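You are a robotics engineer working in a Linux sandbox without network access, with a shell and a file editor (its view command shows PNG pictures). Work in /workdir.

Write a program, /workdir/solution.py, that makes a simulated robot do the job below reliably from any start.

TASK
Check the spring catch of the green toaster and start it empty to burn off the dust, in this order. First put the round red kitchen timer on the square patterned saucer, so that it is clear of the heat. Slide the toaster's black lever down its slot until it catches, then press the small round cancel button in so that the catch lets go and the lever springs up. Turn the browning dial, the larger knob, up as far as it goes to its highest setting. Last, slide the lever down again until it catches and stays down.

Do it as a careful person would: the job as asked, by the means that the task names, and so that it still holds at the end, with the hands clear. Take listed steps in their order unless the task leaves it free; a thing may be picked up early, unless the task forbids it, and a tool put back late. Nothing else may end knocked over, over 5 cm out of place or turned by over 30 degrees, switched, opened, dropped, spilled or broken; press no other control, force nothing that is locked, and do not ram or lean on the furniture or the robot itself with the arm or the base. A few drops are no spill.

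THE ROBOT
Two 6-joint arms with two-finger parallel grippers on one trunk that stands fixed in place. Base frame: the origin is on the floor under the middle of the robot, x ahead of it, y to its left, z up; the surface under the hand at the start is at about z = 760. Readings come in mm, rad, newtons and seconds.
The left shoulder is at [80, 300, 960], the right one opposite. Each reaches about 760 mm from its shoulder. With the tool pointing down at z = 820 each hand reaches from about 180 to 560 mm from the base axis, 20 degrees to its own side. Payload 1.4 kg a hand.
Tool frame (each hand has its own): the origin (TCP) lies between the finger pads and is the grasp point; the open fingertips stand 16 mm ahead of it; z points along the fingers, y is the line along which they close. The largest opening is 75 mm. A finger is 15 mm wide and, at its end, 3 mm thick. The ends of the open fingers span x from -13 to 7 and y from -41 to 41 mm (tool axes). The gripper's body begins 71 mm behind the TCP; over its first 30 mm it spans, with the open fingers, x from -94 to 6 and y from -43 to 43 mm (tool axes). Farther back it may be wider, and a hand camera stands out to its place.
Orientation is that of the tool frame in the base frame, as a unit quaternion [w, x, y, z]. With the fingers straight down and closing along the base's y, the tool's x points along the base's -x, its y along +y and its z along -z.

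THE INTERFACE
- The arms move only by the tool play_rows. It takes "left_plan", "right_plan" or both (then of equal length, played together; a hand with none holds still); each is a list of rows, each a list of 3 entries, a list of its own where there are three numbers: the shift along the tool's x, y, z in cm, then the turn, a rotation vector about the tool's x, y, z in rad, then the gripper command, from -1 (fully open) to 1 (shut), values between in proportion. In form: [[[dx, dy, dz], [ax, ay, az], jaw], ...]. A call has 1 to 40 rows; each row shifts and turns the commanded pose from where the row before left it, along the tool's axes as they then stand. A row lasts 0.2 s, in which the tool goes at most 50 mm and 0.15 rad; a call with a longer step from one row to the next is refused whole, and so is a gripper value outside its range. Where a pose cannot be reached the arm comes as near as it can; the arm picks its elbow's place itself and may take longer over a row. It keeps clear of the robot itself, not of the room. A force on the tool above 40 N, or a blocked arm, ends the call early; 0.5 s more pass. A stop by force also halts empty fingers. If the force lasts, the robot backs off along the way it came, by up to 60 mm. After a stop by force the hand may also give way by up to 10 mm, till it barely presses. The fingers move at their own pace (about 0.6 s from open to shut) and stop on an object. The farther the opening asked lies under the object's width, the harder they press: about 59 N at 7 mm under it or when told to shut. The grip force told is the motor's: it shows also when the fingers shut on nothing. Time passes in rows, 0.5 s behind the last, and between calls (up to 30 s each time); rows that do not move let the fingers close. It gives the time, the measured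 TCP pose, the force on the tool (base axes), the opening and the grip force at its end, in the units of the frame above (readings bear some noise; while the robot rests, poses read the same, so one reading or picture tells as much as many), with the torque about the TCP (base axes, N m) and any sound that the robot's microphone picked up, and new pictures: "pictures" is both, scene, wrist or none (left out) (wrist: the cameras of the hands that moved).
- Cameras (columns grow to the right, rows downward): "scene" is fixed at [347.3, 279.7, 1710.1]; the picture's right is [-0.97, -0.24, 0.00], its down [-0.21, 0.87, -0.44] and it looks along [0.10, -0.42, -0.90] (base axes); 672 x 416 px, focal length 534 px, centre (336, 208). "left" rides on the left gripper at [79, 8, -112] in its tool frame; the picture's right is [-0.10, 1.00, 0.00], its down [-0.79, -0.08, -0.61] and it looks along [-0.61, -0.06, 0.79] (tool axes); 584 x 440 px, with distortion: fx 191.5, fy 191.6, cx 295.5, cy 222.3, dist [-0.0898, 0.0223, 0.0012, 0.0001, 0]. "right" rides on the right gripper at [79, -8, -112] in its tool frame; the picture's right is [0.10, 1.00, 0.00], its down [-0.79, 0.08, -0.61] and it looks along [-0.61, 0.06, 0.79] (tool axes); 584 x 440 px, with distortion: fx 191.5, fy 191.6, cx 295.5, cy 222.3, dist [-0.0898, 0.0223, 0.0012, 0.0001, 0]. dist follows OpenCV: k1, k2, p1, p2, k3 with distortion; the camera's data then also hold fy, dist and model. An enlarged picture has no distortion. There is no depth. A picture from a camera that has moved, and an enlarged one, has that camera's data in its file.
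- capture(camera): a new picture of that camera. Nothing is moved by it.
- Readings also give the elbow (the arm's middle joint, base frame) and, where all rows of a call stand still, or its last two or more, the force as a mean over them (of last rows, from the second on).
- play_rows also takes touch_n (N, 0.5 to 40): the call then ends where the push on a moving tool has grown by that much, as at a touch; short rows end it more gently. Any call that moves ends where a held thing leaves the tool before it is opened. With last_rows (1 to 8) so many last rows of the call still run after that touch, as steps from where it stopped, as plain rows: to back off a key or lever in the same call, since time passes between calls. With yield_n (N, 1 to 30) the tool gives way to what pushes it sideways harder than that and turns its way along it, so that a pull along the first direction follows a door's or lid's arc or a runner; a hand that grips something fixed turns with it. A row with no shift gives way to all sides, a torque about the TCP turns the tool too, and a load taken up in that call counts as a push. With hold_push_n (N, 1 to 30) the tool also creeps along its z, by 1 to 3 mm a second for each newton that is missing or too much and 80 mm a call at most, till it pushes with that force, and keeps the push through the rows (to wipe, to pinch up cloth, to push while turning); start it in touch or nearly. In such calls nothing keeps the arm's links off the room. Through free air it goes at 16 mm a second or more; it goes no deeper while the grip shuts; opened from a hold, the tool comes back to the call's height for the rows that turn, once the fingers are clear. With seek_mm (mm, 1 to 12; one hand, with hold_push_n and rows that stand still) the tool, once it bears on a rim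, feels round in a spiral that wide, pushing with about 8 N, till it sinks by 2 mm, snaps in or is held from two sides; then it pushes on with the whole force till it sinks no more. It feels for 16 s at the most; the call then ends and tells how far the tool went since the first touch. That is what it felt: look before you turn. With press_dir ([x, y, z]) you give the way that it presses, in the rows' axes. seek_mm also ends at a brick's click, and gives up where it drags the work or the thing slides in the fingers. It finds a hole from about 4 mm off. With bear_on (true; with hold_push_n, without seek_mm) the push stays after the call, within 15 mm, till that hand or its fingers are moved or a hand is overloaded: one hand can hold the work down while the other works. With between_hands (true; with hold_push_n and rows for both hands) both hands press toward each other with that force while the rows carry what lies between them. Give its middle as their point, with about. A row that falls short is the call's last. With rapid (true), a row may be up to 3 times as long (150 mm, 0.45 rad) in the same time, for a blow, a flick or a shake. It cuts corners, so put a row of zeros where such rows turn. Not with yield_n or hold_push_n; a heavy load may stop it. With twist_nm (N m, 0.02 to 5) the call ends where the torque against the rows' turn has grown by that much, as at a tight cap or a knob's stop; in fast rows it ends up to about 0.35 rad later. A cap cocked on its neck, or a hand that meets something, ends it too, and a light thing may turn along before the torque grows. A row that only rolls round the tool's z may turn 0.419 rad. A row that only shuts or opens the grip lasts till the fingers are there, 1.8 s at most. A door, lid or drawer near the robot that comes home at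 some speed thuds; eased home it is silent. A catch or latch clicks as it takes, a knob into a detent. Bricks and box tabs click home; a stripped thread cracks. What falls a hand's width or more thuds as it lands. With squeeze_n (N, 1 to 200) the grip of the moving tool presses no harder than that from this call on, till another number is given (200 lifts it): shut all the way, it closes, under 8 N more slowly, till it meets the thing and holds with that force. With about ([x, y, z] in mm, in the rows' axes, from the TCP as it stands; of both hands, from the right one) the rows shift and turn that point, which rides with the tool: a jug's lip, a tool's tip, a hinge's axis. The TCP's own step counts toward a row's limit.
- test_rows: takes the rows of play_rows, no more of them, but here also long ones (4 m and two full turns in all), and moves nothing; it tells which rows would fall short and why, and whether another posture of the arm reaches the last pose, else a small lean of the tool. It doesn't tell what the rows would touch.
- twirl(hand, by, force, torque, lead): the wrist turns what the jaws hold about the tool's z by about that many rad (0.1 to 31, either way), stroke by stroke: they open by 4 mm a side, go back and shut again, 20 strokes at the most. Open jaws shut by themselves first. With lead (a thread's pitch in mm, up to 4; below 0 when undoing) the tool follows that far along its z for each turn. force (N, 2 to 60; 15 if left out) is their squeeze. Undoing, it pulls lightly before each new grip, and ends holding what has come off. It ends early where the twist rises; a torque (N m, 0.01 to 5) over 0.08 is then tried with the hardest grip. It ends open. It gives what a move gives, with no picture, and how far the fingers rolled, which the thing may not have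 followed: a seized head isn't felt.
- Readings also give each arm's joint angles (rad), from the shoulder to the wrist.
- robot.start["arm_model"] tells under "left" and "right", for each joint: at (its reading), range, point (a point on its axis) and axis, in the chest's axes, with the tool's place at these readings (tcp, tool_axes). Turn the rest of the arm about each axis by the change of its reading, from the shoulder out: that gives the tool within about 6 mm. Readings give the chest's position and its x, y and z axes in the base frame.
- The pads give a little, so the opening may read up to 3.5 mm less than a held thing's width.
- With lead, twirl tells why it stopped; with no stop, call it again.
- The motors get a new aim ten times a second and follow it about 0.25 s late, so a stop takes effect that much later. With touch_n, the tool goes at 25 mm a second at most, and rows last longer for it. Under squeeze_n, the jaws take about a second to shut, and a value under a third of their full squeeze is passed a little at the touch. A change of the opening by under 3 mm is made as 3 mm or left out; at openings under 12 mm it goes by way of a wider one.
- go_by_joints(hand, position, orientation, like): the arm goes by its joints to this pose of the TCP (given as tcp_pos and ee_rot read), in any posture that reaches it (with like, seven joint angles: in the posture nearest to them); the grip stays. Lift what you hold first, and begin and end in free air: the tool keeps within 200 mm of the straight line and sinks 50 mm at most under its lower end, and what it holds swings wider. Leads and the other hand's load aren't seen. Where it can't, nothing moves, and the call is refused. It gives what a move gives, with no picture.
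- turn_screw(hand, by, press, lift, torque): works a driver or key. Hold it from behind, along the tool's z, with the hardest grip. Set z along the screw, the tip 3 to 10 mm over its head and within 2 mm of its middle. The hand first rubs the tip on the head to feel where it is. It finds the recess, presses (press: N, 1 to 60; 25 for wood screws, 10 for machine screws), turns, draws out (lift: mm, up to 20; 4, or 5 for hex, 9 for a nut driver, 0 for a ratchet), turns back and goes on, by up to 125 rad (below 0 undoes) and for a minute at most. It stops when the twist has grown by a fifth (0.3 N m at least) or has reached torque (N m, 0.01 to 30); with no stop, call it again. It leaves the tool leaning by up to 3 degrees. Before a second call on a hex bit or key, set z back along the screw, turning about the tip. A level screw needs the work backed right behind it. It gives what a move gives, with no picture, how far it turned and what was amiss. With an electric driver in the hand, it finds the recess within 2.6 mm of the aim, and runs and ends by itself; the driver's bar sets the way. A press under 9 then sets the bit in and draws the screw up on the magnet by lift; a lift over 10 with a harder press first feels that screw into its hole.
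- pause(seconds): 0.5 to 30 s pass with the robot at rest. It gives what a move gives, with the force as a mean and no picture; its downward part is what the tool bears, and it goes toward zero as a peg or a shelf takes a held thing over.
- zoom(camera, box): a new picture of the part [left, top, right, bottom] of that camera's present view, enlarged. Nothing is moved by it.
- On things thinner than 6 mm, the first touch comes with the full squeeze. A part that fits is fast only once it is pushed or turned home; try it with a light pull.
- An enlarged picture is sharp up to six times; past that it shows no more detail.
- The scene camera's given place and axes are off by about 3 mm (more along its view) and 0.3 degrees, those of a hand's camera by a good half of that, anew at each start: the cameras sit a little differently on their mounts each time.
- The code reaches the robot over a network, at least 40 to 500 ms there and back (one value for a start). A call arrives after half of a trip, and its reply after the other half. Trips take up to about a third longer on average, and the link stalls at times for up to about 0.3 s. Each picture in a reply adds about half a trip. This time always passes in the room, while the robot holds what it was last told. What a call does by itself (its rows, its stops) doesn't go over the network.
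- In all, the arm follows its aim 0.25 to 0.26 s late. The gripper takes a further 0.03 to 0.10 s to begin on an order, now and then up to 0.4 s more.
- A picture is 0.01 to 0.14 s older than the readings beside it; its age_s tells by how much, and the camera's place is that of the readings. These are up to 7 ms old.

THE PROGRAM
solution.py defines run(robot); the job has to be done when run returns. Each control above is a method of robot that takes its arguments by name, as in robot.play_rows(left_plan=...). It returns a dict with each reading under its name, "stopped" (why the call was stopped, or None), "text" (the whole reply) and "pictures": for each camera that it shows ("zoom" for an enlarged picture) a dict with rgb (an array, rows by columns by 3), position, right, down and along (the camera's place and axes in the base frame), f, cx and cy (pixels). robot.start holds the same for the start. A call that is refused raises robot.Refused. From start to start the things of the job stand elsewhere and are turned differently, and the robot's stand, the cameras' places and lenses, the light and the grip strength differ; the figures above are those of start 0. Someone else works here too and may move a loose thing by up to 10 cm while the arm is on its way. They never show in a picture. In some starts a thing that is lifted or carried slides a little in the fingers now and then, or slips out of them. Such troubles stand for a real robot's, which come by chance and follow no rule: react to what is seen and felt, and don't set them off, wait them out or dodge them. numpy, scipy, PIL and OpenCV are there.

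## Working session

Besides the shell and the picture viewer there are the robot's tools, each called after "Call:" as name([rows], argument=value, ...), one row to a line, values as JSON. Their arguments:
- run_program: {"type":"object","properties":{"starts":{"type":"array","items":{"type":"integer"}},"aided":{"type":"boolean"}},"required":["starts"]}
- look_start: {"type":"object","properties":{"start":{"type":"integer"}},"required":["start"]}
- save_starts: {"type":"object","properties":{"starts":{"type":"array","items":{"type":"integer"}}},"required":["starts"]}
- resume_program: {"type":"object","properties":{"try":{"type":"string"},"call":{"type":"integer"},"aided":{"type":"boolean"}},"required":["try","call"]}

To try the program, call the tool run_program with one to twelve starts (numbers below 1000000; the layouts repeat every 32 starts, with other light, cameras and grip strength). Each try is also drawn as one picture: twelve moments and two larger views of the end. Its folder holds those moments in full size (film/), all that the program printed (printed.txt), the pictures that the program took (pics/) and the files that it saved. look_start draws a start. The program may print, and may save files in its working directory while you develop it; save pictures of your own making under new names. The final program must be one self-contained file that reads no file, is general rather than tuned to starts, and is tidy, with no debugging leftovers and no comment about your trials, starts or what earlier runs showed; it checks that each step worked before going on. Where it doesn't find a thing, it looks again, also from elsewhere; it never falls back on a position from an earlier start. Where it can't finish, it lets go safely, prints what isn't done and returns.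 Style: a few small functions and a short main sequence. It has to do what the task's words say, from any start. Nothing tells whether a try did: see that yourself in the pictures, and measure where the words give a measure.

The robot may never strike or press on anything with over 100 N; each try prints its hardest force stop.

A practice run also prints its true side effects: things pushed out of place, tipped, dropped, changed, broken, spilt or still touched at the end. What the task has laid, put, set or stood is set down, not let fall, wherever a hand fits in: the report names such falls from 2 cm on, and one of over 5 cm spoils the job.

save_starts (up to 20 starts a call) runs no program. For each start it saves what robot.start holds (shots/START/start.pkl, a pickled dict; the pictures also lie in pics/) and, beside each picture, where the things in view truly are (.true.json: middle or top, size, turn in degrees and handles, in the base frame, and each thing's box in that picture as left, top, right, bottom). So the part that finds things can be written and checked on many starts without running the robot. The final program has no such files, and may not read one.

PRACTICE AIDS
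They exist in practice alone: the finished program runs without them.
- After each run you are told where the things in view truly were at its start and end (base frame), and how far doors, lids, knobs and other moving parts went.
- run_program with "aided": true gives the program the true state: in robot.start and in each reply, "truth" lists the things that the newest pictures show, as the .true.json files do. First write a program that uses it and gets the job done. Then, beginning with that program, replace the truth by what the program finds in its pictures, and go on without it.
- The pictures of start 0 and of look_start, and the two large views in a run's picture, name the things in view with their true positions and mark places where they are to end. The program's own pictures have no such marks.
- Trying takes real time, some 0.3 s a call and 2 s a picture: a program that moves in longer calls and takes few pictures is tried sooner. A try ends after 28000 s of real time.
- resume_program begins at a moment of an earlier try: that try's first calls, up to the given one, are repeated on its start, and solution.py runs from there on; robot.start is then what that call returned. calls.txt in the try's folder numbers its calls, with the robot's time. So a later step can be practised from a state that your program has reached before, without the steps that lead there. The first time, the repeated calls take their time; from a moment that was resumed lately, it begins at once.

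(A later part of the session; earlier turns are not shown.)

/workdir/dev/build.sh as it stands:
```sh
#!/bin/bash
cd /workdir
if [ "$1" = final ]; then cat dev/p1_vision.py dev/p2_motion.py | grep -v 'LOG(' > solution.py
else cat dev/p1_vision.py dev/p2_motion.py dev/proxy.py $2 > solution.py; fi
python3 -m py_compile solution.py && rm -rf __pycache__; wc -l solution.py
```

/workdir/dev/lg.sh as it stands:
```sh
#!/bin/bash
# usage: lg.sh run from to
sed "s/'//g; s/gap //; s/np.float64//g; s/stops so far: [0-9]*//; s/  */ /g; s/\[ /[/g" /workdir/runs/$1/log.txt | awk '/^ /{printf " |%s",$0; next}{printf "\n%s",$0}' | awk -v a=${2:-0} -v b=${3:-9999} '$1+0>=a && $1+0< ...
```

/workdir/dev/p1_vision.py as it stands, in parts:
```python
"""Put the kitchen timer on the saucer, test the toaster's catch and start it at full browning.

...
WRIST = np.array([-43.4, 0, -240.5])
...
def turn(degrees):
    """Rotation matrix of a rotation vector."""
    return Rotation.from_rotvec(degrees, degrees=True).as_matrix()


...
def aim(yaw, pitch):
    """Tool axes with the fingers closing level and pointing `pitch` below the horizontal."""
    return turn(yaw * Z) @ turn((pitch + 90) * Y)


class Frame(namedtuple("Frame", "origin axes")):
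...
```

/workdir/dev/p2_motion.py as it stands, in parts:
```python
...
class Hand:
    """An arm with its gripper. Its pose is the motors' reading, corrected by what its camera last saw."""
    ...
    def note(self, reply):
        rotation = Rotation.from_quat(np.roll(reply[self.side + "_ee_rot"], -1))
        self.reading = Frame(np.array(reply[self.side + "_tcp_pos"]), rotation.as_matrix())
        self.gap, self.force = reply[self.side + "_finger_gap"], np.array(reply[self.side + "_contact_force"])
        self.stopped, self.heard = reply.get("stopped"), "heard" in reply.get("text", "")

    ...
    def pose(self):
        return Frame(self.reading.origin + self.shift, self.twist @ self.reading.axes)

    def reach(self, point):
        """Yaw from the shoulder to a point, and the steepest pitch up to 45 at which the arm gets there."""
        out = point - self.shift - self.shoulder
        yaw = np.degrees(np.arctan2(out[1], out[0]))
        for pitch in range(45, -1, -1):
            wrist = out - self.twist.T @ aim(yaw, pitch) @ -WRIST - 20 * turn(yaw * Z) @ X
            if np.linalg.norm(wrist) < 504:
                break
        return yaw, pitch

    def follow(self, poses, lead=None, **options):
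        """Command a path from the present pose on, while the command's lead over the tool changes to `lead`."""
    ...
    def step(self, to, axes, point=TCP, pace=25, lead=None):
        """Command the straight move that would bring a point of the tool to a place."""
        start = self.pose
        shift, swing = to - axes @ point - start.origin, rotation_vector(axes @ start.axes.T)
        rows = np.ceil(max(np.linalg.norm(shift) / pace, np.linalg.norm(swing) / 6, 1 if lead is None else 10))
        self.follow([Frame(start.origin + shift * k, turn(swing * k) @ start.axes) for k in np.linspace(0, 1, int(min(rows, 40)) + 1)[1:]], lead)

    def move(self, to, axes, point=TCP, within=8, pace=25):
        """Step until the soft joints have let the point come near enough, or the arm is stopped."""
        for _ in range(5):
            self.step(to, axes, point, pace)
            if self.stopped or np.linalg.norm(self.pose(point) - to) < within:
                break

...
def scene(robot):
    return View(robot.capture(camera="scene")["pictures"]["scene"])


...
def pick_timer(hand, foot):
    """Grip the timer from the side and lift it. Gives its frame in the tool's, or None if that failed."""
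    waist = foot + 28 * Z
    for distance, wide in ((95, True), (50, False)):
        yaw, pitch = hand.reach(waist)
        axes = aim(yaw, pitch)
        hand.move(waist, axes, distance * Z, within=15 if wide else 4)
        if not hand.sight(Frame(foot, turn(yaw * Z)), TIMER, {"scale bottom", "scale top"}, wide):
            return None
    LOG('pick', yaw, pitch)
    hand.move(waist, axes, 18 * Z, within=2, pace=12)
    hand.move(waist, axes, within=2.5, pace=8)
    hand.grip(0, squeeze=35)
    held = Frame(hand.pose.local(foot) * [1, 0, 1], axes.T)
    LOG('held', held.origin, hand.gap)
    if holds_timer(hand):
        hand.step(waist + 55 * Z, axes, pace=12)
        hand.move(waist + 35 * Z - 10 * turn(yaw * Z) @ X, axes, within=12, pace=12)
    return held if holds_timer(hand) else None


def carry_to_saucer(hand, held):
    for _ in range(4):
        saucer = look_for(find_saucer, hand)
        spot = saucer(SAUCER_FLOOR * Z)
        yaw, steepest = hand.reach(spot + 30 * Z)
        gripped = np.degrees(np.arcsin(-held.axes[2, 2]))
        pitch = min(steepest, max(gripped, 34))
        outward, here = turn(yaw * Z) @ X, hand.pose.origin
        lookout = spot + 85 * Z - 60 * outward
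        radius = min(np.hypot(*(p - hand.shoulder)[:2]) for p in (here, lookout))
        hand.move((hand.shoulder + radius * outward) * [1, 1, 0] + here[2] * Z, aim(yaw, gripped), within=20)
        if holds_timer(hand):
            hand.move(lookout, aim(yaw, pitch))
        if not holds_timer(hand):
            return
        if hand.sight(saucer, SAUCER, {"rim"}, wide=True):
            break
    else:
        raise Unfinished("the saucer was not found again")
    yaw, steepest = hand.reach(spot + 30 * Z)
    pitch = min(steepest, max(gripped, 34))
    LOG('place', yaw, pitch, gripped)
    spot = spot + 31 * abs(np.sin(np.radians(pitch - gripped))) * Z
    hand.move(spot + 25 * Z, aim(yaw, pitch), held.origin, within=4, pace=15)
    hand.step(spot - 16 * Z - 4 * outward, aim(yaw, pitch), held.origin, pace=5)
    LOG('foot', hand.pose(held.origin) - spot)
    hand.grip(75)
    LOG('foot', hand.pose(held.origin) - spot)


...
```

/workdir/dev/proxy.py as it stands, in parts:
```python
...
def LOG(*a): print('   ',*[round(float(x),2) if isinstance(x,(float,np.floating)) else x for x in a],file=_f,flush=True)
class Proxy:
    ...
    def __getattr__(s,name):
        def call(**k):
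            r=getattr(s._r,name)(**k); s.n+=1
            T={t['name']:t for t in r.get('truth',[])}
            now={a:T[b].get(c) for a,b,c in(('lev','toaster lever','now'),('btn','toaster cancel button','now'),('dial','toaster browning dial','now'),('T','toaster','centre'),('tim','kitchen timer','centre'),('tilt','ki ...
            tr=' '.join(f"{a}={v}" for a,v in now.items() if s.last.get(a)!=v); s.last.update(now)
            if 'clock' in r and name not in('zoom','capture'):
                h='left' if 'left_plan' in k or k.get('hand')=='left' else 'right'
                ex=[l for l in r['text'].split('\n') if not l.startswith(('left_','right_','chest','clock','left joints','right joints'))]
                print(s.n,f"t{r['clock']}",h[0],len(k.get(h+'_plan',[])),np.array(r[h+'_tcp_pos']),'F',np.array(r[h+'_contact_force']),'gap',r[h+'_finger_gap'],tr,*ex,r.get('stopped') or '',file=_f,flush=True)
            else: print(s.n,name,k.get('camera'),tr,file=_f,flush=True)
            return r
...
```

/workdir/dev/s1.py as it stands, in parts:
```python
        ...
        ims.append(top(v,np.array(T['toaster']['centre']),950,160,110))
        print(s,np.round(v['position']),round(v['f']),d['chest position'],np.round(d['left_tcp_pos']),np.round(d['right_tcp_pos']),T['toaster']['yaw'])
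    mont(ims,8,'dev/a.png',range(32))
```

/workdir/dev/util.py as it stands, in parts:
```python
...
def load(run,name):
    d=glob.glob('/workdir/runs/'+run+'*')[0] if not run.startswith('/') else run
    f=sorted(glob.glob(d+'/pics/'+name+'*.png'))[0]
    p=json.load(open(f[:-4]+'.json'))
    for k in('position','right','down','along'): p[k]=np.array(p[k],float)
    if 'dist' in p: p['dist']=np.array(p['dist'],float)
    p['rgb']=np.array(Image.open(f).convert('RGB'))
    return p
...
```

```bash
cd /workdir; dev/lg.sh 011_start11 1 85 240
```

```text
1 zoom left lev=-0.0 btn=-0.0 dial=100.0 T=[692.0, -80.0, 855.0] tim=[593.0, -80.0, 967.0] tilt=2 tdial=0.0 S=[651.0, 148.0, 768.0] | mount left [-0.1 -0. 1. ] {-1: (1.0), 1: (1.0)}
2 zoom right  | mount right [-0.8 0.1 -0.9] {-1: (1.0), 1: (1.0)}
3 capture scene  | timer 0.89 [598. -80. 1002.]
4 capture scene  | saucer 0.92 [656. 150. 776.]
5 t4.4 l 16 [531.4 -30.4 1030.9] F [-9.3 7. -3.5] 75.0  | lead [2. -2.4 -1. 0.4 -0.4 0.4]
6 zoom left  | sight [14.2 12.8 -23.7 2.9 8.3 0.9] {scale bottom: 100, scale top: 100, left: 95, right: 100} total [14.2 12.8 -23.7] [2.9 8.3 0.9]
7 t5.8 l 2 [553.9 -71.9 1044.8] F [-12. 8.7 -4.4] 75.0  | lead [4.4 -3.2 -8.2 0.3 0.7 0.6]
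8 t6.7 l 1 [554.7 -72.2 1038.5] F [3.8 -3.2 3. ] 75.0  | lead [3.5 -2.4 -11.5 0. 1. 0.1]
9 t7.6 l 1 [553.6 -72.4 1031.7] F [-5.1 4.5 -1.3] 75.0  | lead [1.4 0.1 -10.1 -0.3 0.5 -0.1]
10 zoom left  | sight [0.8 -0.7 -2.8 0.8 0.5 0.1] {scale bottom: 97, scale top: 100, left: 92, right: 100} total [15. 12. -26.5] [3.7 8.9 1. ] | pick -36.86 41
11 t8.9 l 3 [573.5 -84.4 1018.4] F [-12.3 10. -4.5] 75.0  | lead [0.3 1.3 -12.4 -0.1 0.4 -0.3]
12 t9.7 l 1 [574. -84.8 1018.5] F [1.7 -1.6 2.6] 75.0  | lead [-1.3 2.8 -14.7 -0. 0.4 -0.5]
13 t10.4 l 1 [571.8 -83.8 997.9] F [6.6 -6.2 1.9] 75.0  | lead [-6.3 6.2 -1.2 -0.1 -1.5 -0.3]
14 t11.4 l 2 [569.1 -81.8 1017.5] F [7.6 -5.8 2.7] 75.0  | lead [-2.9 3.6 -1.9 -0.1 -1.3 -0.2]
15 t12.2 l 1 [571.3 -83.5 1029.8] F [-5.7 4.5 -3.2] 75.0  | lead [2.1 0.2 -11.2 -0.1 0.3 -0.1]
16 t13.7 l 4 [587. -95.7 1011.6] F [-0.6 1.2 0.4] 75.0  | lead [-0.2 3. -16.7 0. 0.9 0. ]
17 t14.8 l 2 [585.6 -95.1 993. ] F [11.4 -8.3 2.9] 75.0  | lead [-5.2 7.1 -7.2 -0.1 0.1 0.1]
18 t15.7 l 2 [580.3 -88.8 997.5] F [10.8 -9.3 2.4] 75.0  | lead [-6.3 5.9 -3.6 -0.2 -1.1 0.2]
19 t16.7 l 2 [580.8 -91.6 1005.3] F [-9.1 7. -4.8] 75.0  | lead [-4.8 4.9 -4.5 -0.4 -1.2 0.2]
20 t17.9 l 1 [582.8 -90.3 1007.1] F [11.1 -9.7 2.7] 61.4 tim=[594.0, -80.0, 967.0]  | lead [-5. 3.4 -5.1 -0.3 -0.7 -0. ] | held [22.5 -0. 20.8] 61.4
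21 t19.4 l 5 [573.1 -84.5 1058.2] F [-5.4 4.3 -3.6] 61.4 tim=[571.0, -63.0, 987.0] tilt=4  | lead [2.9 -1.7 -6.2 -0.1 -1.6 -0.1]
22 t20.4 l 2 [575.1 -86. 1024.7] F [10.5 -8.6 3.2] 61.4 tim=[580.0, -70.0, 966.0] tilt=1 tdial=0.1  | lead [-5. 3.8 1.3 -0.1 -4.4 -0.1]
23 t21.3 l 2 [575.1 -86.5 1044. ] F [10.1 -7.1 2.5] 61.4 tim=[589.0, -76.0, 1010.0] tilt=8  | lead [-1.2 2. 0.5 -0.1 -3.1 -0.2]
24 capture scene tim=[588.0, -76.0, 1008.0] | saucer 0.91 [656. 150. 776.]
25 t24.2 l 10 [583.7 140.2 1025.3] F [7.5 -2.9 0. ] 61.4 tim=[594.0, 144.0, 989.0] tilt=6  | lead [-7.5 1.8 17.6 0. -3.7 -0.5]
26 t26.1 l 7 [603.7 143.1 893.9] F [1.9 -1.2 0.7] 61.4 tim=[615.0, 147.0, 859.0] tilt=8  | lead [-23.3 11.2 3.3 0. -2.2 -0.2]
27 t27.1 l 2 [585.6 153.8 865.3] F [2.3 -1.5 0.2] 61.4 tim=[596.0, 157.0, 831.0] tilt=6  | lead [-28.2 13.5 11.2 0.4 -3. 0.1]
28 t27.9 l 1 [580.4 155.5 864.6] F [7. -2.5 -5.2] 61.4 tim=[590.0, 159.0, 829.0]  | lead [-28.7 11.9 19.6 0.1 -4. 0.1]
29 t28.6 l 1 [582.9 154.8 880.1] F [5.2 -2.5 -4.4] 61.4 tim=[594.0, 158.0, 844.0] tilt=8  | lead [-26.7 9.4 16.7 -0.2 -3.3 0.1]
30 zoom left  | sight [-3.2 -6.3 0.7 -3.2 -1.5 0.2] {rim: 98} total [11.9 5.7 -25.8] [0.5 7.4 1. ] | place -14.92 41.0 41.0
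31 t31.0 l 5 [646.1 144.1 863.2] F [-8.3 3.2 -0.9] 61.4 tim=[657.0, 152.0, 829.0] tilt=6  | lead [-25.1 8.8 2.7 -0.1 -1.9 0.4]
32 t32.0 l 2 [644.6 144.7 843.3] F [-7. 2.1 -0.6] 61.4 tim=[655.0, 153.0, 809.0] tilt=4  | lead [-28.1 9.5 3.5 -0. -2.4 0.3]
33 t34.1 l 8 [650.4 143.7 817.2] F [0.3 0.5 2.9] 61.4 tim=[661.0, 151.0, 783.0]  | lead [-34.6 11.1 -5.6 0.1 -1.1 0.1] | foot [7.9 -0.9 -3.2]
34 t35.1 l 1 [652.5 142.7 819.9] F [-2.4 1. 1.9] 75.0 tim=[659.0, 151.0, 781.0] tilt=0  | lead [-34.3 10.7 -6. -0.1 -0.3 -0. ] | foot [10.4 -2. -0.5]
35 t35.9 l 1 [652.5 142.7 819.9] F [-1.7 1.3 2. ] 75.0  | lead [-34.3 10.7 -6. -0.1 -0.3 -0. ]
36 t37.4 l 5 [594.4 157.2 844.8] F [8.7 -1.9 -2.9] 75.0  | lead [-31.8 11.1 10.4 -0. -1.2 0. ]
37 t38.4 l 2 [595.7 157.7 861.6] F [0.4 0.3 -2.8] 75.0  | lead [-27.3 10.2 12.9 -0. -1.1 0. ]
38 t41.1 l 11 [403. 301.6 866.2] F [-7. -1.3 -0.5] 75.0  | lead [-28.3 8.2 29.9 -0. 0.1 -0.1]
39 capture scene  | timer 0.88 [666. 154. 812.]
40 capture scene  | saucer 0.89 [656. 150. 776.]
41 capture scene  | toaster 0.93 [698. -80. 950.]
42 capture scene  | toaster 0.93 [698. -80. 950.]
43 t45.3 r 10 [429.7 -81.8 918.5] F [-0.6 -0.5 3.2] 75.0  | lead [-2.6 3.3 -3.3 0.4 0. -0.1]
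44 zoom right  | sight [-7.5 2. 1. 3.2 -4.8 -1.2] {dial: 93, button: 100, slot: 100, plinth: 100, lever up: 90, lever down: 5} total [-7.5 2. 1. ] [3.2 -4.8 -1.2]
45 t47.3 r 3 [487.9 -81.1 892.6] F [-6.9 -3.5 0. ] 75.0  | lead [5. 1. 4.1 -0.1 0.4 -0.5]
46 t48.0 r 1 [494.8 -80.8 899.1] F [-3.3 -2.3 -0.3] 75.0  | lead [5.8 0.9 5.1 0.2 0.7 -0.5]
47 zoom right  | sight [2.5 1.7 3.5 -0.2 0.5 -0.2] {dial: 90, button: 100, slot: 100, plinth: 100, lever up: 90, lever down: 0} total [-5. 3.7 4.6] [3. -4.2 -1.4]
48 t49.2 r 2 [515.4 -81.8 916.9] F [-6.9 -3.4 -1.1] 62.0  | lead [4.2 -1.8 5.5 0.1 0.5 0. ]
49 zoom right  | sight [7.1 0.8 -0.7 -0.3 1.5 -0.4] {dial: 93, button: 100, slot: 100, plinth: 100, lever up: 98, lever down: 0} total [2.1 4.5 3.8] [2.6 -2.7 -1.8]
50 t50.5 r 3 [536.5 -84.7 916.2] F [-6.3 -4. -0.4] 62.0  | lead [3.2 -2.3 6.4 -0.1 -0.1 -0. ]
51 t51.3 r 1 [539.8 -83.4 918.9] F [-1.5 0.1 0.8] 62.0  | lead [1.8 -3.2 6.9 -0. 0.2 -0.1]
52 t52.0 r 1 [538.7 -83.8 917.8] F [-2.4 -1.1 0. ] 62.0  | lead [0.3 -3.9 7.5 0. 0.1 0.1]
53 t53.5 r 1 [538.6 -83.8 917.9] F [0.1 0.1 0.5] 33.5  | lead [0.3 -4.4 7.4 -0.1 0.1 0.1] | nose [-6.8 0.7 155.2]
54 t54.7 r 3 [538.5 -83.3 914. ] F [1. 0.3 4.7] 33.8 lev=3.2  | lead [2.4 -4.3 -1.3 0. 0.6 0.1] | nose [-6.9 1.3 151.5] lag [0.4 -0.4 -10.1]
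55 t55.8 r 3 [539. -84.1 911.5] F [-4.9 -0.9 6.8] 33.8 lev=5.1  | lead [6.8 -2.7 -11.2 0.1 1.1 0.1] | nose [-6.4 0.5 149. ] lag [3.1 0.7 -21.4]
56 t57.0 r 3 [538.9 -84.2 903.4] F [-6.1 -0.6 8.2] 33.8 lev=13.3  | lead [7.2 -2.6 -15.3 0.3 1.8 -0. ] | nose [-6.5 0.4 140.9] lag [1.4 -0. -27.2]
57 t58.1 r 3 [538.7 -84. 893.2] F [-5.4 -1.2 10.3] 33.8 lev=23.1  | lead [7.9 -2.5 -16.5 0.5 2.6 -0.1] | nose [-6.6 0.6 130.8] lag [-0.8 -0.8 -30.7]
58 t59.3 r 3 [538.8 -84.1 884.5] F [-6.8 -2.1 11.4] 33.8 lev=31.7  | lead [10. -2.7 -19.2 0.7 3.5 -0.2] | nose [-6.5 0.5 122.1] lag [-1.7 -1.9 -35.7]
59 t60.5 r 3 [538.6 -84. 876.9] F [-8.4 -0.8 12.4] 33.8 lev=38.9  | lead [11. -3.4 -23.3 1. 4.2 -0.2] | nose [-6.7 0.6 114.4] lag [-3.2 -4. -41.6]
60 t61.6 r 3 [538.5 -84.2 865.9] F [-7.3 -0.8 12.6] 33.8 lev=50.0  | lead [10.4 -3.1 -24.4 1.2 4.9 -0.3] | nose [-6.9 0.4 103.4] lag [-6. -4.5 -44.2]
61 t62.8 r 3 [538.6 -84.2 840.7] F [-5.9 0.6 9.7] 33.8 lev=75.4  | lead [7. -3.8 -14.4 1.2 4.4 -0.3] | nose [-6.9 0.3 77.9] lag [-7.8 -5.3 -32.7]
62 t64.0 r 3 [539. -83.9 839.3] F [-7.1 -0.9 16.2] 33.5 lev=76.0  | lead [6.2 -4. -26.2 1.1 4.7 -0.3] | nose [-6.4 0.6 76.7] lag [-9.7 -5. -45.5]
63 t65.7 r 6 [538.8 -84. 842.3] F [-1.2 2.5 1.5] 33.5 lev=74.7  | lead [3. -3.5 6.5 0.1 0.9 -0. ]
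64 t66.7 r 1 [539.4 -85.2 842.3] F [1.6 1. -0.8] 61.7 lev=75.4  | lead [2.5 -1.9 6.5 0.1 0.9 -0.2]
65 t67.7 r 2 [495. -90.8 836.3] F [6.3 2.1 -0.9] 61.7  | lead [2.6 3.2 9.3 0.1 -0.4 0.4]
66 t68.8 r 3 [490.9 -80.9 897.3] F [1.5 -0.5 -1.7] 74.7  | lead [-3.3 -0.2 8.3 0.1 -0.4 -0.1]
67 zoom right  | sight [-4.8 -3.5 -1.3 0.4 -1.8 0.5] {dial: 92, button: 100, slot: 82, plinth: 100, lever up: 0, lever down: 89} total [-2.6 1.1 2.5] [3. -4.6 -1.3]
68 t70.5 r 5 [506.8 -55. 820.8] F [-6.2 -7. 2.3] 0.0  | lead [7.4 6.6 6. 0.3 -0.3 -0.5]
69 t71.3 r 1 [517.8 -47.8 817.7] F [-4.3 -3.4 1.5] 0.0  | lead [8.5 5.8 8.7 0.3 0.2 -0.8]
70 zoom right  | sight [2.2 2.5 0.2 0.1 0.6 -0.4] {dial: 95, button: 100, slot: 84, plinth: 100, lever up: 0, lever down: 90} total [-0.5 3.6 2.7] [3.1 -4. -1.7]
71 t72.5 r 2 [524.3 -51.7 800.3] F [-6.3 -6.8 2.8] 0.0  | lead [10. 4. 6.7 -0.1 0.5 -0.5]
72 t73.3 r 1 [524.3 -52.5 795.7] F [-4.6 -5.4 2.7] 0.0  | lead [10.7 2.8 8.2 -0.5 0.4 -0.1]
73 t74.3 r 2 [533.6 -51.8 795.6] F [-2.8 -2.3 2. ] 0.0  | lead [11.4 3. 9.3 -0.4 0.5 -0.5]
74 t75.0 r 1 [537.6 -51.2 796.8] F [-1.6 -1. 1.9] 0.0  | lead [10.8 3.2 8.8 -0.3 0.7 -0.6] | nose [-9.5 0.9 -1.8]
75 t75.8 r 1 [539.7 -51.6 796.6] F [-4.6 -3.8 0.8] 0.0  | lead [11.9 4. 8.7 -0.1 0.7 -0.6] | nose [-7.4 0.5 -2. ]
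76 t76.5 r 1 [541.5 -51.6 794. ] F [-7.3 -6.3 3.3] 0.0  | lead [11.7 2.8 9.9 -0.1 0.2 -0.2] | nose [-5.6 0.4 -4.8]
77 t77.3 r 1 [542.5 -51.8 793.5] F [-6.1 -3.5 1.5] 0.0 btn=0.3  | lead [12.2 2.4 10.2 0.1 -0.3 0.3] | nose [-4.6 0.3 -5.3]
78 t78.1 r 1 [543.2 -51.8 793.3] F [-5.6 -2.6 2.4] 0.0 lev=-0.0 btn=1.3 heard: pop, click  | lead [13.6 2.7 10.9 0.5 -0.6 0.9] | nose [-3.9 0.3 -5.5]
79 t80.6 r 10 [502.7 -54.6 786.9] F [3.8 2.7 -2.1] 0.0 btn=-0.0  | lead [8. 5.6 15.4 0.2 -0.5 1. ]
80 t82.2 r 5 [498.3 -75.4 905.2] F [2.5 1.7 0. ] 74.7  | lead [0.2 -4.5 10.7 -0.3 0.5 0.4]
81 t83.0 r 1 [484.5 -86.2 895.5] F [3.8 4.2 -0.5] 74.7  | lead [0.1 -1.5 9.5 -0.3 -0.5 0.3]
82 zoom right  | sight [-3.2 0.1 2.5 -0.2 0.7 0.1] {dial: 91, button: 100, slot: 100, plinth: 100, lever up: 90, lever down: 0} total [-3.7 3.7 5.2] [2.9 -3.3 -1.6]
83 t84.5 r 4 [502.6 -117.6 817.1] F [0.7 1.1 3. ] 39.7  | lead [5.7 1.6 4.2 -0.1 0.6 0.2]
84 t85.2 r 1 [501.4 -116.3 805.6] F [-5.6 -2.4 4. ] 39.7  | lead [8. 4.9 5.3 -0. -0. 0.3]
85 zoom right  | sight [2.5 -1. 1.1 -0.5 -0.7 -1.1] {dial: 94, button: 100, slot: 0, plinth: 100, lever up: 0, lever down: 0} total [-1.2 2.7 6.4] [2.4 -4.1 -2.7]
```

```bash
cd /workdir; dev/lg.sh 011_start0 5 26 200; echo; dev/lg.sh 009_start11 14 36 200; echo; dev/lg.sh 008_start7 5 36 200; sed -n 18,26p runs/011_start11/calls.txt | cut -c1-700
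```

```text
5 t4.6 l 17 [519.9 -64.6 1028.1] F [-3.9 3.4 0.8] 75.0  | lead [1.7 -2. -2.3 0.1 -0.4 0.4]
6 zoom left  | sight [-3.3 12.5 -3.9 1.7 2.7 0.3] {scale bottom: 100, scale top: 100, left: 94, right: 100} total [-3.3 12.5 -3.9] [1.7 2.7 0.3]
7 t6.1 l 3 [558.9 -103.3 1011.9] F [-10.4 8.5 -3.1] 75.0  | lead [-0.5 -1.9 -6.2 0.3 -0.2 0.5]
8 t6.9 l 1 [557.6 -105.3 1008.8] F [4.7 -2.7 2. ] 75.0  | lead [-1.5 -0.6 -6.5 0.3 0. 0.3]
9 zoom left  | sight [-0. 3.1 -2.1 -0.1 -0.8 0.2] {scale bottom: 97, scale top: 100, left: 88, right: 80} total [-3.3 15.6 -5.9] [1.6 1.9 0.5] | pick -39.13 31
10 t8.2 l 3 [577.1 -123.1 996.8] F [-8.5 8.1 -2. ] 75.0  | lead [1.2 -2.7 -6.8 0.3 1.1 -0.1]
11 t8.9 l 1 [577.6 -124.4 992.6] F [-7.9 5.7 -2.8] 75.0  | lead [0.3 -1.6 -7.1 0.3 0.8 0. ]
12 t10.1 l 3 [590. -134.6 985.7] F [-7.5 6.6 -0.8] 75.0  | lead [-0.7 -0.3 -9.4 0.4 0.6 0. ]
13 t11.7 l 1 [589.7 -135.2 984.9] F [-0.5 2.1 0.6] 61.0  | lead [-0.7 -0.2 -8.5 0.2 0.6 -0. ] | held [25.5 0. 13.8] 61.0
14 t13.0 l 5 [582.9 -130. 994.5] F [-0.6 1.2 -1.1] 60.9 tim=[584.0, -124.0, 975.0] left hand out of reach, approached as far as the arm can: row 4 (row 4: the arm is stretched; short by 12.0 mm and 0.
15 t14.2 l 3 [580.7 -126. 1007.2] F [11.8 -9. 1.2] 60.9 tim=[583.0, -123.0, 987.0] tilt=1  | lead [-4.8 2.8 32.7 -0. -4.1 0. ]
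16 capture scene  | saucer 0.91 [524. 82. 776.]
17 t17.0 l 10 [470.6 83. 1007.5] F [3.9 -2.3 -0.5] 60.9 tim=[470.0, 84.0, 992.0] tilt=2  | lead [-6.7 1.9 32.9 0. -3.9 -0.1]
18 t19.1 l 7 [476.4 89.5 863.6] F [-1.3 -0.6 -2.1] 60.9 tim=[476.0, 92.0, 849.0] tilt=0  | lead [-5.8 3.2 28.9 -0. -2.4 0.2]
19 t19.8 l 1 [475.2 91.3 856. ] F [0.5 -0.5 0.4] 60.9 tim=[475.0, 94.0, 842.0] tilt=1  | lead [-6.5 3.4 29.4 -0.2 -1.9 0.4]
20 zoom left  | sight [-3.7 -4.3 2. 0.7 -1.2 -1.8] {rim: 98} total [-7. 11.3 -3.9] [2.4 0.7 -1.2] | place -25.96 34 31.0
21 t22.2 l 5 [530.4 70.2 822.5] F [-4.2 1.7 1.4] 60.9 tim=[530.0, 73.0, 808.0] tilt=2  | lead [-4.5 2.3 29.5 -0.6 -2.2 -0.4]
22 t24.6 l 9 [538. 67.3 795.3] F [-2.2 1. 2.7] 60.9 tim=[539.0, 71.0, 781.0] tilt=0 tdial=0.1  | lead [-7.2 4.9 22.3 -0.3 -0.3 -0.4] | foot [5.4 -2.6 -3.2]
23 t25.5 l 1 [538.9 67.2 795.4] F [-3.6 1.6 1.7] 74.9  | lead [-7.7 4.9 22.7 -0.3 -0.2 -0.4] | foot [6.4 -2.7 -3.1]
24 t26.3 l 1 [538.9 67.2 795.3] F [-2.2 0.8 2.7] 74.9  | lead [-7.7 4.9 22.8 -0.3 -0.2 -0.4]
25 t27.9 l 5 [485.2 93.1 821.4] F [3.5 -1.6 -2.5] 74.9  | lead [-9.7 5.8 31.2 -0.3 -1. -0.3]
26 t30.7 l 11 [395. 299.8 880.7] F [-8. -0.9 -0.6] 74.9  | lead [-1.3 3.7 35.9 -0.4 0.3 -0.1]

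14 t11.6 l 3 [583.7 -92. 1021.9] F [-10.6 7.6 -4. ] 75.0  | lead [1.1 3.1 -13.8 0.2 0.2 -0.2]
15 t12.7 l 3 [586.5 -93.5 1008.7] F [0. -0.4 0.5] 75.0  | lead [-1. 3.7 -16.4 0.2 0.8 -0.1]
16 t13.5 l 1 [583.5 -91.3 992.3] F [5.4 -3.9 2.3] 75.0  | lead [-5. 6.6 -7.7 0.3 -0.7 -0.1]
17 t14.4 l 2 [582.3 -91.6 995. ] F [3. -3.7 0.5] 75.0  | lead [-8.5 7. -0.8 -0.2 -1.7 -0.1]
18 t15.4 l 2 [581.2 -90.7 1010.3] F [6.9 -6.2 2.9] 75.0  | lead [-4.8 3.6 -4. -0.4 -0.8 -0. ]
19 t16.6 l 1 [581.4 -90.2 1010.5] F [10.4 -8.5 3.4] 61.4  | lead [-4.9 3.5 -4.2 -0.3 -0.9 -0.1] | held [24.5 -0. 23.4] 61.4
20 t18.3 l 5 [574.4 -84.8 1064.3] F [-5.1 2.9 -3.6] 61.4 tim=[571.0, -63.0, 979.0] tilt=5  | lead [4.8 -3.1 -8.3 -0.1 -0.6 -0.2]
21 t19.5 l 3 [578.1 -87.7 1034.6] F [9.3 -7. 5.3] 61.4 tim=[581.0, -70.0, 968.0] tilt=4  | lead [-1.3 2. -6.5 0. -1.9 -0.1]
22 capture scene  | saucer 0.91 [656. 150. 776.]
23 t22.3 l 10 [584.3 138.8 1009.6] F [8. -1.9 1. ] 61.4 tim=[594.0, 142.0, 970.0] tilt=2  | lead [-11.5 4.6 14.3 0.1 -3.5 -0.2]
24 t23.3 l 2 [575.6 140.9 1034.4] F [2.2 -0.4 -2.6] 61.4 tim=[587.0, 144.0, 995.0]  | lead [-6.4 3.4 15.6 0.2 -3.1 -0.3]
25 t25.2 l 7 [604.3 144.4 889.3] F [-3.4 -0.1 0.4] 61.4 tim=[615.0, 148.0, 851.0] tilt=3  | lead [-24.8 12.7 4.3 0.3 -2.3 0.3]
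26 t26.2 l 2 [581.5 154.4 856.2] F [3.7 -1.4 -2.8] 61.4 tim=[591.0, 158.0, 817.0]  | lead [-29.9 14.6 18.4 0.3 -4.3 0.2]
27 t26.9 l 1 [582.6 156.2 880.7] F [3.9 -1.8 -3.2] 61.4 tim=[593.0, 159.0, 841.0]  | lead [-27.5 12.2 14.9 0.2 -3.8 0.1]
28 zoom left  | sight [-3.2 -6.2 0.8 -3.1 -1.5 0. ] {rim: 99} total [11.8 5.4 -25.9] [0.5 7.3 1.1] | place -14.9 41.0 41.0
29 t29.2 l 5 [646.5 144.7 865.3] F [-8.8 2.7 -0.5] 61.4 tim=[657.0, 151.0, 827.0] tilt=1 tdial=0.1  | lead [-27. 9. 2.5 -0.3 -2.2 0.2]
30 t30.2 l 2 [644.5 147.1 847.7] F [-4.8 0.5 0.9] 61.4 tim=[654.0, 154.0, 809.0] tilt=2  | lead [-29.4 7.6 3. -0.2 -2.4 0.3]
31 t32.6 l 9 [648.9 143.2 819.1] F [1.4 -0.1 0.8] 61.4 tim=[660.0, 151.0, 782.0] tilt=1  | lead [-35.8 9.6 -5.2 -0.1 -1.2 0.3] | foot [7. -1.9 -4.6]
32 t33.5 l 1 [651.2 142.4 821.8] F [-0.7 0.5 0.5] 75.0 tim=[660.0, 151.0, 781.0] tilt=0  | lead [-34.7 10.1 -5.1 0. -0.2 0.2] | foot [9.9 -2.8 -1.8]
33 t34.3 l 1 [651.1 142.4 821.8] F [0.5 0.4 1.1] 75.0  | lead [-34.6 10.1 -5.1 0. -0.2 0.2]
34 t35.9 l 5 [592.7 157.4 847.2] F [6.8 -1. -2.4] 75.0  | lead [-32.4 9.5 10.5 -0.1 -1.2 0.1]
35 t36.8 l 2 [594. 157.3 862.2] F [-0.6 0.3 -2.4] 75.0  | lead [-29.2 8.4 12.9 -0.2 -1.6 0. ]
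36 t39.4 l 10 [404.7 301.6 866.3] F [0.1 -0.5 -1.4] 75.0  | lead [-29.5 5.9 29.2 -0.3 0.1 0. ]

5 t5.3 l 18 [563.8 -76.8 1005.9] F [-6.5 5.8 -0.3] 75.0 
6 zoom left  | sight [-0.6 -6.7 -7.3 6.4 -1.9 -0.1] {scale bottom: 100, scale top: 100, left: 95, right: 90} total [-0.6 -6.7 -7.3] [6.4 -1.9 -0.1]
7 t6.9 l 2 [601.5 -105.9 1009.4] F [-11.2 7.7 -2.3] 75.0 
8 t7.7 l 1 [601. -104.1 1006.9] F [1. -0.3 0.9] 75.0 
9 t8.6 l 1 [599.8 -101.6 998.2] F [1.9 -1.5 1.9] 75.0 
10 zoom left  | sight [-3. -0.3 -2. 0.5 -0. -0.1] {scale bottom: 100, scale top: 94, left: 92, right: 88} total [-3.6 -7. -9.3] [6.9 -1.9 -0.1] | pick -36.57 19
11 t10.1 l 3 [627.6 -118.2 991.8] F [-12.5 8.1 -2.7] 75.0 
12 t11.4 l 3 [642.1 -129. 988.1] F [-10.6 5.8 -0.9] 75.0 
13 t12.8 l 1 [642. -129.5 988.6] F [-2.2 1.9 1.1] 61.2 tim=[644.0, -129.0, 967.0] tdial=0.1  | held [27.9 0. 8.9] 61.2
14 t14.2 l 3 [637. -122.5 990.2] F [-5.2 4. -2.7] 61.2 tim=[639.0, -122.0, 968.0] tilt=1 tdial=0.0 
15 t15.5 l 3 [631.9 -118.1 996.7] F [-5.6 2.8 -5.6] 61.2 tim=[633.0, -118.0, 973.0] tilt=3 
16 t16.8 l 3 [636.3 -119.6 1016.8] F [-4. 2.4 -4.3] 61.2 tim=[638.0, -119.0, 993.0] tilt=2 
17 capture scene  | saucer 0.9 [696. 50. 776.]
18 t19.6 l 9 [646.7 82.1 991.7] F [7.6 -2.5 -0.3] 61.2 tim=[648.0, 84.0, 971.0] tilt=0 
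19 t20.7 l 2 [644.1 88.2 1011.5] F [-6. 1.5 -5.2] 61.2 tim=[645.0, 88.0, 991.0] tilt=1 
20 t22.7 l 7 [646.9 61. 887.8] F [-9. 3.4 -1.6] 61.2 tim=[646.0, 66.0, 869.0] tilt=13 
21 t23.8 l 2 [644.6 70.9 865.4] F [3. -1.1 0.1] 61.2 tim=[642.0, 74.0, 848.0] tilt=15 
22 t24.6 l 1 [643.4 79.3 857. ] F [-1.1 -0.8 -0.3] 61.2 tim=[640.0, 82.0, 839.0] tilt=16 
23 zoom left  | sight [4.2 3.4 0. -0.4 1. -5.4] {rim: 99} total [0.6 -3.6 -9.3] [6.5 -1.3 -5.5] | place -21.2 34 19.0
24 t27.3 l 5 [705.1 55.6 840.5] F [4.1 -1.1 -1.3] 61.0 tim=[703.0, 61.0, 821.0] 
25 t28.1 l 1 [704.6 50.5 837.4] F [-4.7 1. -1.3] 61.0 tim=[702.0, 56.0, 819.0] 
26 t30.2 l 7 [703.8 46.1 807.5] F [0.2 0. 0. ] 61.0 tim=[701.0, 52.0, 788.0] tilt=13  | foot [0.7 -4.6 -4.9]
27 t31.2 l 1 [707.3 44.7 811.6] F [-5.7 2.2 0.4] 75.0 tim=[697.0, 55.0, 781.0] tilt=0 tdial=0.1  | foot [4.8 -6.2 -1. ]
28 t32.1 l 1 [707.4 44.6 811.8] F [-4.4 1.5 0.2] 75.0 
29 t33.7 l 5 [652.1 64.4 841.4] F [10.4 -4.6 -2.7] 75.0 
30 t37.4 l 15 [379.1 276.1 864.6] F [6.7 -0.2 0.1] 75.0 
31 t38.6 l 2 [392.4 306.6 884.5] F [-7. -0.2 -1.3] 75.0 
32 capture scene  | timer 0.88 [692. 50. 812.]
33 capture scene  | saucer 0.91 [698. 50. 776.]
34 capture scene  | toaster 0.88 [738. -136. 950.]
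35 capture scene  | toaster 0.88 [738. -136. 950.]
36 t43.2 r 10 [466.8 -136.4 917.4] F [1.3 0.2 -0.4] 75.0 
18 15.7 s play_rows
19 16.7 s play_rows
20 17.9 s play_rows
21 19.4 s play_rows
22 20.4 s play_rows
23 21.3 s play_rows
24 21.4 s capture
25 24.2 s play_rows
26 26.1 s play_rows
```

```bash
cd /workdir; cat > dev/e2.py <<'E'

def run(robot):
    h=Hand(robot,'left'); h.jaw=1.0; h.twist=turn(np.array([3.7,8.9,1.])); h.shift=np.array([15,12,-26.5])
    def rep(r):
        T={t['name']:t for t in r['truth']}; t=T.get('kitchen timer',{})
        print(np.array(r['left_tcp_pos']),np.round(np.degrees(np.arcsin(-h.reading.axes[2,2])),1),np.degrees(r['left_joint angles']),t.get('centre'),t.get('tilt'),np.array(t.get('centre',[0,0,0]))-r['left_tcp_pos'],r['left_finger_gap'],[l for l in r['text'].split('\n') if 'reach' in l or 'stop' in l])
    rep(robot.start)
    for k in range(8):
        h.follow([Frame(h.pose.origin+8*Z,h.pose.axes)])
        r=robot.pause(seconds=0.5); h.note(r); rep(r)
        if k in (0,6): robot.capture(camera='scene'); robot.capture(camera='left')
    for k in range(6):
        h.follow([Frame(h.pose.origin+np.array([-8,6,0]),h.pose.axes)])
        r=robot.pause(seconds=0.5); h.note(r); rep(r)
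E
dev/build.sh dev dev/e2.py
```

```text
582 solution.py
```

Call:
resume_program(try="011_start11", call=20, aided=true)

```text
start 11: the program ran to its end; ended at 44 s after 32 calls; force stops 1, the hardest at 40 N; side effects: timer is still touched; timer/top is still touched; picture: runs/012_start11/film.png
truly, at the start (base frame, mm): kitchen timer middle [593.0, -80.0, 967.0], turned 91.0 degrees; square patterned saucer middle [651.0, 148.0, 768.0], turned -10.0 degrees; toaster lever middle [661.0, -80.0, 886.0], slid to -0.0 (shut 0.0, open 76.0); toaster cancel button middle [555.0, -50.0, 798.0], slid to -0.0 (shut 0.0, open 2.0); toaster browning dial middle [552.0, -110.0, 798.0], turned to 100.0 degrees (shut 0.0, open 250.0); red napkin middle [470.0, 350.0, 760.0], its own corners [[580.0, 240.0, 760.0], [580.0, 460.0, 760.0], [360.0, 460.0, 760.0], [360.0, 240.0, 760.0]], 100% lying open; green napkin middle [471.0, -551.0, 762.0], its own corners [[524.0, -605.0, 760.0], [525.0, -604.0, 761.0], [524.0, -603.0, 761.0], [521.0, -605.0, 762.0]], 26% lying open; dial middle [592.0, -81.0, 997.0], turned to 0.0 degrees (shut 0.0, open 355.0); toaster middle [692.0, -80.0, 855.0], turned -90.0 degrees; pot of thyme middle [770.0, 340.0, 896.0], turned 77.0 degrees; water jug middle [708.0, -523.0, 840.0], turned -70.0 degrees; table fork middle [481.0, -700.0, 761.0], turned 0.0 degrees
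truly, at the end (base frame, mm): kitchen timer middle [522.0, -29.0, 970.0], turned 91.0 degrees; square patterned saucer middle [651.0, 148.0, 768.0], turned -10.0 degrees; toaster lever middle [661.0, -80.0, 886.0], slid to -0.0 (shut 0.0, open 76.0); toaster cancel button middle [555.0, -50.0, 798.0], slid to -0.0 (shut 0.0, open 2.0); toaster browning dial middle [552.0, -110.0, 798.0], turned to 100.0 degrees (shut 0.0, open 250.0); dial middle [525.0, -32.0, 1001.0], turned to 0.0 degrees (shut 0.0, open 355.0); toaster middle [692.0, -80.0, 855.0], turned -90.0 degrees; green napkin middle [471.0, -551.0, 762.0], its own corners [[524.0, -605.0, 760.0], [525.0, -604.0, 761.0], [524.0, -603.0, 761.0], [521.0, -605.0, 762.0]], 26% lying open; water jug middle [708.0, -523.0, 840.0], turned -70.0 degrees; tumbler middle [840.0, 180.0, 806.0], turned -38.0 degrees; table fork middle [481.0, -700.0, 761.0], turned 0.0 degrees; red napkin middle [470.0, 350.0, 760.0], its own corners [[580.0, 240.0, 760.0], [580.0, 460.0, 760.0], [360.0, 460.0, 760.0], [360.0, 240.0, 760.0]], 100% lying open
truly, parts that move: toaster lever slides from 0 (shut) to 76 (open) mm: -0 at the start, -0 to -0 on the way, -0 at the end; toaster cancel button slides from 0 (shut) to 2 (open) mm: -0 at the start, -0 to -0 on the way, -0 at the end; toaster browning dial turns from 0 (shut) to 250 (open) degrees: 100 at the start, 100 to 100 on the way, 100 at the end; dial turns from 0 (shut) to 355 (open) degrees: 0 at the start, 0 to 0 on the way, 0 at the end
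[ 582.4  -90.3 1007. ] 31.2 [37.1 49.3  0.  46.  26.  90.7 -2.5] [594.0, -80.0, 967.0] 2 [ 11.6  10.3 -40. ] 61.4 []
[ 578.7  -88.4 1006.9] 32.3 [37.2 49.1  0.  45.6 27.7 90.8 -2.5] [590.0, -77.0, 967.0] 1 [ 11.3  11.4 -39.9] 61.4 []
[ 576.1  -86.3 1015.5] 32.8 [37.2 48.9  0.  43.7 30.2 90.8 -2.5] [587.0, -75.0, 976.0] 1 [ 10.9  11.3 -39.5] 61.4 []
[ 574.1  -85.5 1023.7] 32.8 [37.2 48.8  0.  41.9 32.1 90.8 -2.5] [585.0, -74.0, 984.0] 1 [ 10.9  11.5 -39.7] 61.4 []
[ 572.6  -84.7 1036.9] 32.3 [37.2 48.7  0.  39.5 34.1 90.8 -2.5] [583.0, -73.0, 997.0] 1 [ 10.4  11.7 -39.9] 61.4 []
[ 572.   -84.6 1041.3] 32.7 [37.3 49.9  0.  35.8 36.9 90.8 -2.5] [582.0, -72.0, 1001.0] 1 [ 10.   12.6 -40.3] 61.4 []
[ 571.   -83.6 1050.8] 32.5 [37.3 50.6  0.  32.4 39.4 90.8 -2.5] [580.0, -70.0, 1010.0] 1 [  9.   13.6 -40.8] 61.4 []
[ 569.4  -82.7 1058.7] 32.3 [37.3 51.4  0.  29.  42.  90.8 -2.5] [576.0, -68.0, 1016.0] 1 [  6.6  14.7 -42.7] 61.4 []
[ 560.8  -76.1 1021.6] 39.4 [37.3 54.6  0.  26.9 48.  90.6 -2.4] [564.0, -59.0, 990.0] 5 [  3.2  17.1 -31.6] 61.4 ['stops so far: 1, the hardest at 40 N', 'stopped (left hand): the force on the tool passed its limit at 40 N (the readings are from after the stop); the commanded pose is now the measured one']
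[ 553.9  -71.1 1011.2] 40.2 [37.3 49.2  0.  38.9 42.1 90.7 -2.4] [565.0, -60.0, 987.0] 6 [ 11.1  11.1 -24.2] 61.4 ['stops so far: 1, the hardest at 40 N']
[ 545.7  -64.8 1017.2] 39.4 [37.3 43.9  0.  47.7 37.8 90.7 -2.4] [554.0, -52.0, 979.0] 7 [  8.3  12.8 -38.2] 61.4 ['stops so far: 1, the hardest at 40 N']
[ 537.2  -57.9 1011.7] 39.8 [37.2 40.2  0.  54.9 34.6 90.7 -2.4] [546.0, -46.0, 974.0] 7 [  8.8  11.9 -37.7] 61.4 ['stops so far: 1, the hardest at 40 N']
[ 529.6  -51.8 1010.8] 39.6 [37.2 37.1  0.  60.5 32.1 90.7 -2.4] [538.0, -41.0, 974.0] 7 [  8.4  10.8 -36.8] 61.4 ['stops so far: 1, the hardest at 40 N']
[ 522.3  -46.1 1008.8] 39.6 [37.2 34.3  0.  65.5 29.8 90.7 -2.4] [531.0, -36.0, 972.0] 7 [  8.7  10.1 -36.8] 61.4 ['stops so far: 1, the hardest at 40 N']
[ 513.6  -39.7 1007. ] 39.6 [37.2 31.3  0.  70.5 27.7 90.7 -2.4] [522.0, -29.0, 970.0] 7 [  8.4  10.7 -37. ] 61.4 ['stops so far: 1, the hardest at 40 N']
```

```bash
cd /workdir; cat > dev/s7.py <<'E'
import json,glob,numpy as np,sys
exec(open('dev/p1_vision.py').read().replace('LOG(','('))
def reach(p,side,lim):
    out=p-np.array([60,side*300,960]); yaw=np.degrees(np.arctan2(out[1],out[0]))
    for pitch in range(60,-15,-1):
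        if np.linalg.norm(out-aim(yaw,pitch)@-WRIST-20*turn(yaw*Z)@X)<lim: return pitch
    return -99
for s in range(32):
    T={t['name']:t for t in json.load(open(glob.glob(f'shots/{s}/pics/*scene.true.json')[0]))['things']}
    t=np.array(T['kitchen timer']['centre'])+11*Z; S=np.array(T['square patterned saucer']['centre'])*[1,1,0]+794*Z
    print(s,T['toaster']['centre'][:2],T['toaster']['yaw'],t[:2],S[:2],'L timer',[reach(t,1,l) for l in(504,496)],'L saucer',[reach(S,1,l) for l in(504,496)],'R saucer',[reach(S,-1,l) for l in(504,496)])
E
python3 dev/s7.py
```

```text
0 [692.0, -130.0] -90.0 [ 593. -130.] [533.  71.] L timer [28, 26] L saucer [60, 60] R saucer [60, 58]
1 [742.0, -130.0] -90.0 [ 643. -130.] [649.  94.] L timer [16, 14] L saucer [54, 52] R saucer [30, 27]
2 [692.0, -130.0] -90.0 [ 593. -130.] [666. 104.] L timer [28, 26] L saucer [51, 49] R saucer [22, 18]
3 [692.0, -80.0] -90.0 [593. -80.] [620. 141.] L timer [35, 33] L saucer [60, 60] R saucer [29, 25]
4 [692.0, -130.0] -90.0 [ 593. -130.] [503.  48.] L timer [28, 26] L saucer [60, 60] R saucer [60, 60]
5 [692.0, -130.0] -90.0 [ 593. -130.] [494.  62.] L timer [28, 26] L saucer [60, 60] R saucer [60, 60]
6 [742.0, -130.0] -90.0 [ 643. -130.] [596.  68.] L timer [16, 14] L saucer [60, 60] R saucer [48, 46]
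7 [742.0, -130.0] -90.0 [ 643. -130.] [702.  54.] L timer [16, 14] L saucer [37, 35] R saucer [20, 15]
8 [742.0, -130.0] -90.0 [ 643. -130.] [602. 110.] L timer [16, 14] L saucer [60, 60] R saucer [40, 37]
9 [692.0, -80.0] -90.0 [593. -80.] [577.  96.] L timer [35, 33] L saucer [60, 60] R saucer [47, 45]
10 [692.0, -80.0] -90.0 [593. -80.] [657. 152.] L timer [35, 33] L saucer [57, 55] R saucer [6, -99]
11 [692.0, -80.0] -90.0 [593. -80.] [651. 148.] L timer [35, 33] L saucer [58, 56] R saucer [14, -99]
12 [692.0, -80.0] -90.0 [593. -80.] [679. 150.] L timer [35, 33] L saucer [51, 49] R saucer [-99, -99]
13 [692.0, -130.0] -90.0 [ 593. -130.] [571.  41.] L timer [28, 26] L saucer [60, 60] R saucer [57, 55]
14 [742.0, -80.0] -90.0 [643. -80.] [718. 112.] L timer [25, 23] L saucer [38, 36] R saucer [-99, -99]
15 [692.0, -130.0] -90.0 [ 593. -130.] [609.  85.] L timer [28, 26] L saucer [60, 60] R saucer [42, 40]
16 [742.0, -80.0] -90.0 [643. -80.] [762. 161.] L timer [25, 23] L saucer [28, 24] R saucer [-99, -99]
17 [742.0, -130.0] -90.0 [ 643. -130.] [709.  98.] L timer [16, 14] L saucer [40, 37] R saucer [-99, -99]
18 [742.0, -80.0] -90.0 [643. -80.] [607. 118.] L timer [25, 23] L saucer [60, 60] R saucer [37, 34]
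19 [692.0, -130.0] -90.0 [ 593. -130.] [653.  66.] L timer [28, 26] L saucer [51, 49] R saucer [34, 32]
20 [692.0, -130.0] -90.0 [ 593. -130.] [681. 118.] L timer [28, 26] L saucer [48, 46] R saucer [7, -99]
21 [692.0, -80.0] -90.0 [593. -80.] [603. 151.] L timer [35, 33] L saucer [60, 60] R saucer [31, 28]
22 [692.0, -130.0] -90.0 [ 593. -130.] [639.  87.] L timer [28, 26] L saucer [56, 54] R saucer [34, 32]
23 [692.0, -80.0] -90.0 [593. -80.] [470. 100.] L timer [35, 33] L saucer [60, 60] R saucer [60, 60]
24 [692.0, -130.0] -90.0 [ 593. -130.] [504.  80.] L timer [28, 26] L saucer [60, 60] R saucer [60, 60]
25 [692.0, -80.0] -90.0 [593. -80.] [590. 145.] L timer [35, 33] L saucer [60, 60] R saucer [36, 33]
26 [692.0, -130.0] -90.0 [ 593. -130.] [592.  57.] L timer [28, 26] L saucer [60, 60] R saucer [50, 48]
27 [692.0, -130.0] -90.0 [ 593. -130.] [664.  90.] L timer [28, 26] L saucer [50, 48] R saucer [26, 23]
28 [692.0, -130.0] -90.0 [ 593. -130.] [574.  61.] L timer [28, 26] L saucer [60, 60] R saucer [53, 51]
29 [692.0, -130.0] -90.0 [ 593. -130.] [493.  74.] L timer [28, 26] L saucer [60, 60] R saucer [60, 60]
30 [692.0, -80.0] -90.0 [593. -80.] [604. 138.] L timer [35, 33] L saucer [60, 60] R saucer [34, 31]
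31 [692.0, -130.0] -90.0 [ 593. -130.] [593. 116.] L timer [28, 26] L saucer [60, 60] R saucer [41, 38]
```

```bash
cd /workdir; python3 - <<'E'
p='dev/p2_motion.py'; s=open(p).read()
s=s.replace("for pitch in range(45, -1, -1):","for pitch in range(45, -11, -1):").replace("< 504:","< 498:")
s=s.replace('''        hand.step(waist + 55 * Z, axes, pace=12)
        hand.move(waist + 35 * Z - 10 * turn(yaw * Z) @ X, axes, within=12, pace=12)
''','''        hand.move(waist + 45 * Z, aim(yaw, min(pitch, hand.reach(waist + 50 * Z)[1])), within=20, pace=10)
''')
s=s.replace("max(gripped, 34)","max(gripped, 31)")
s=s.replace('''        hand.move((hand.shoulder + radius * outward) * [1, 1, 0] + here[2] * Z, aim(yaw, gripped), within=20)
''','''        beside = (hand.shoulder + radius * outward) * [1, 1, 0] + here[2] * Z
        hand.move(beside, aim(yaw, min(gripped, hand.reach(beside)[1])), within=25)
''')
open(p,'w').write(s)
p='dev/proxy.py'; s=open(p).read()
s=s.replace("""'gap',r[h+'_finger_gap'],""","""'gap',r[h+'_finger_gap'],'e%d'%np.degrees(r[h+'_joint angles'][3]),""")
open(p,'w').write(s)
E
dev/build.sh
```

```text
568 solution.py
```

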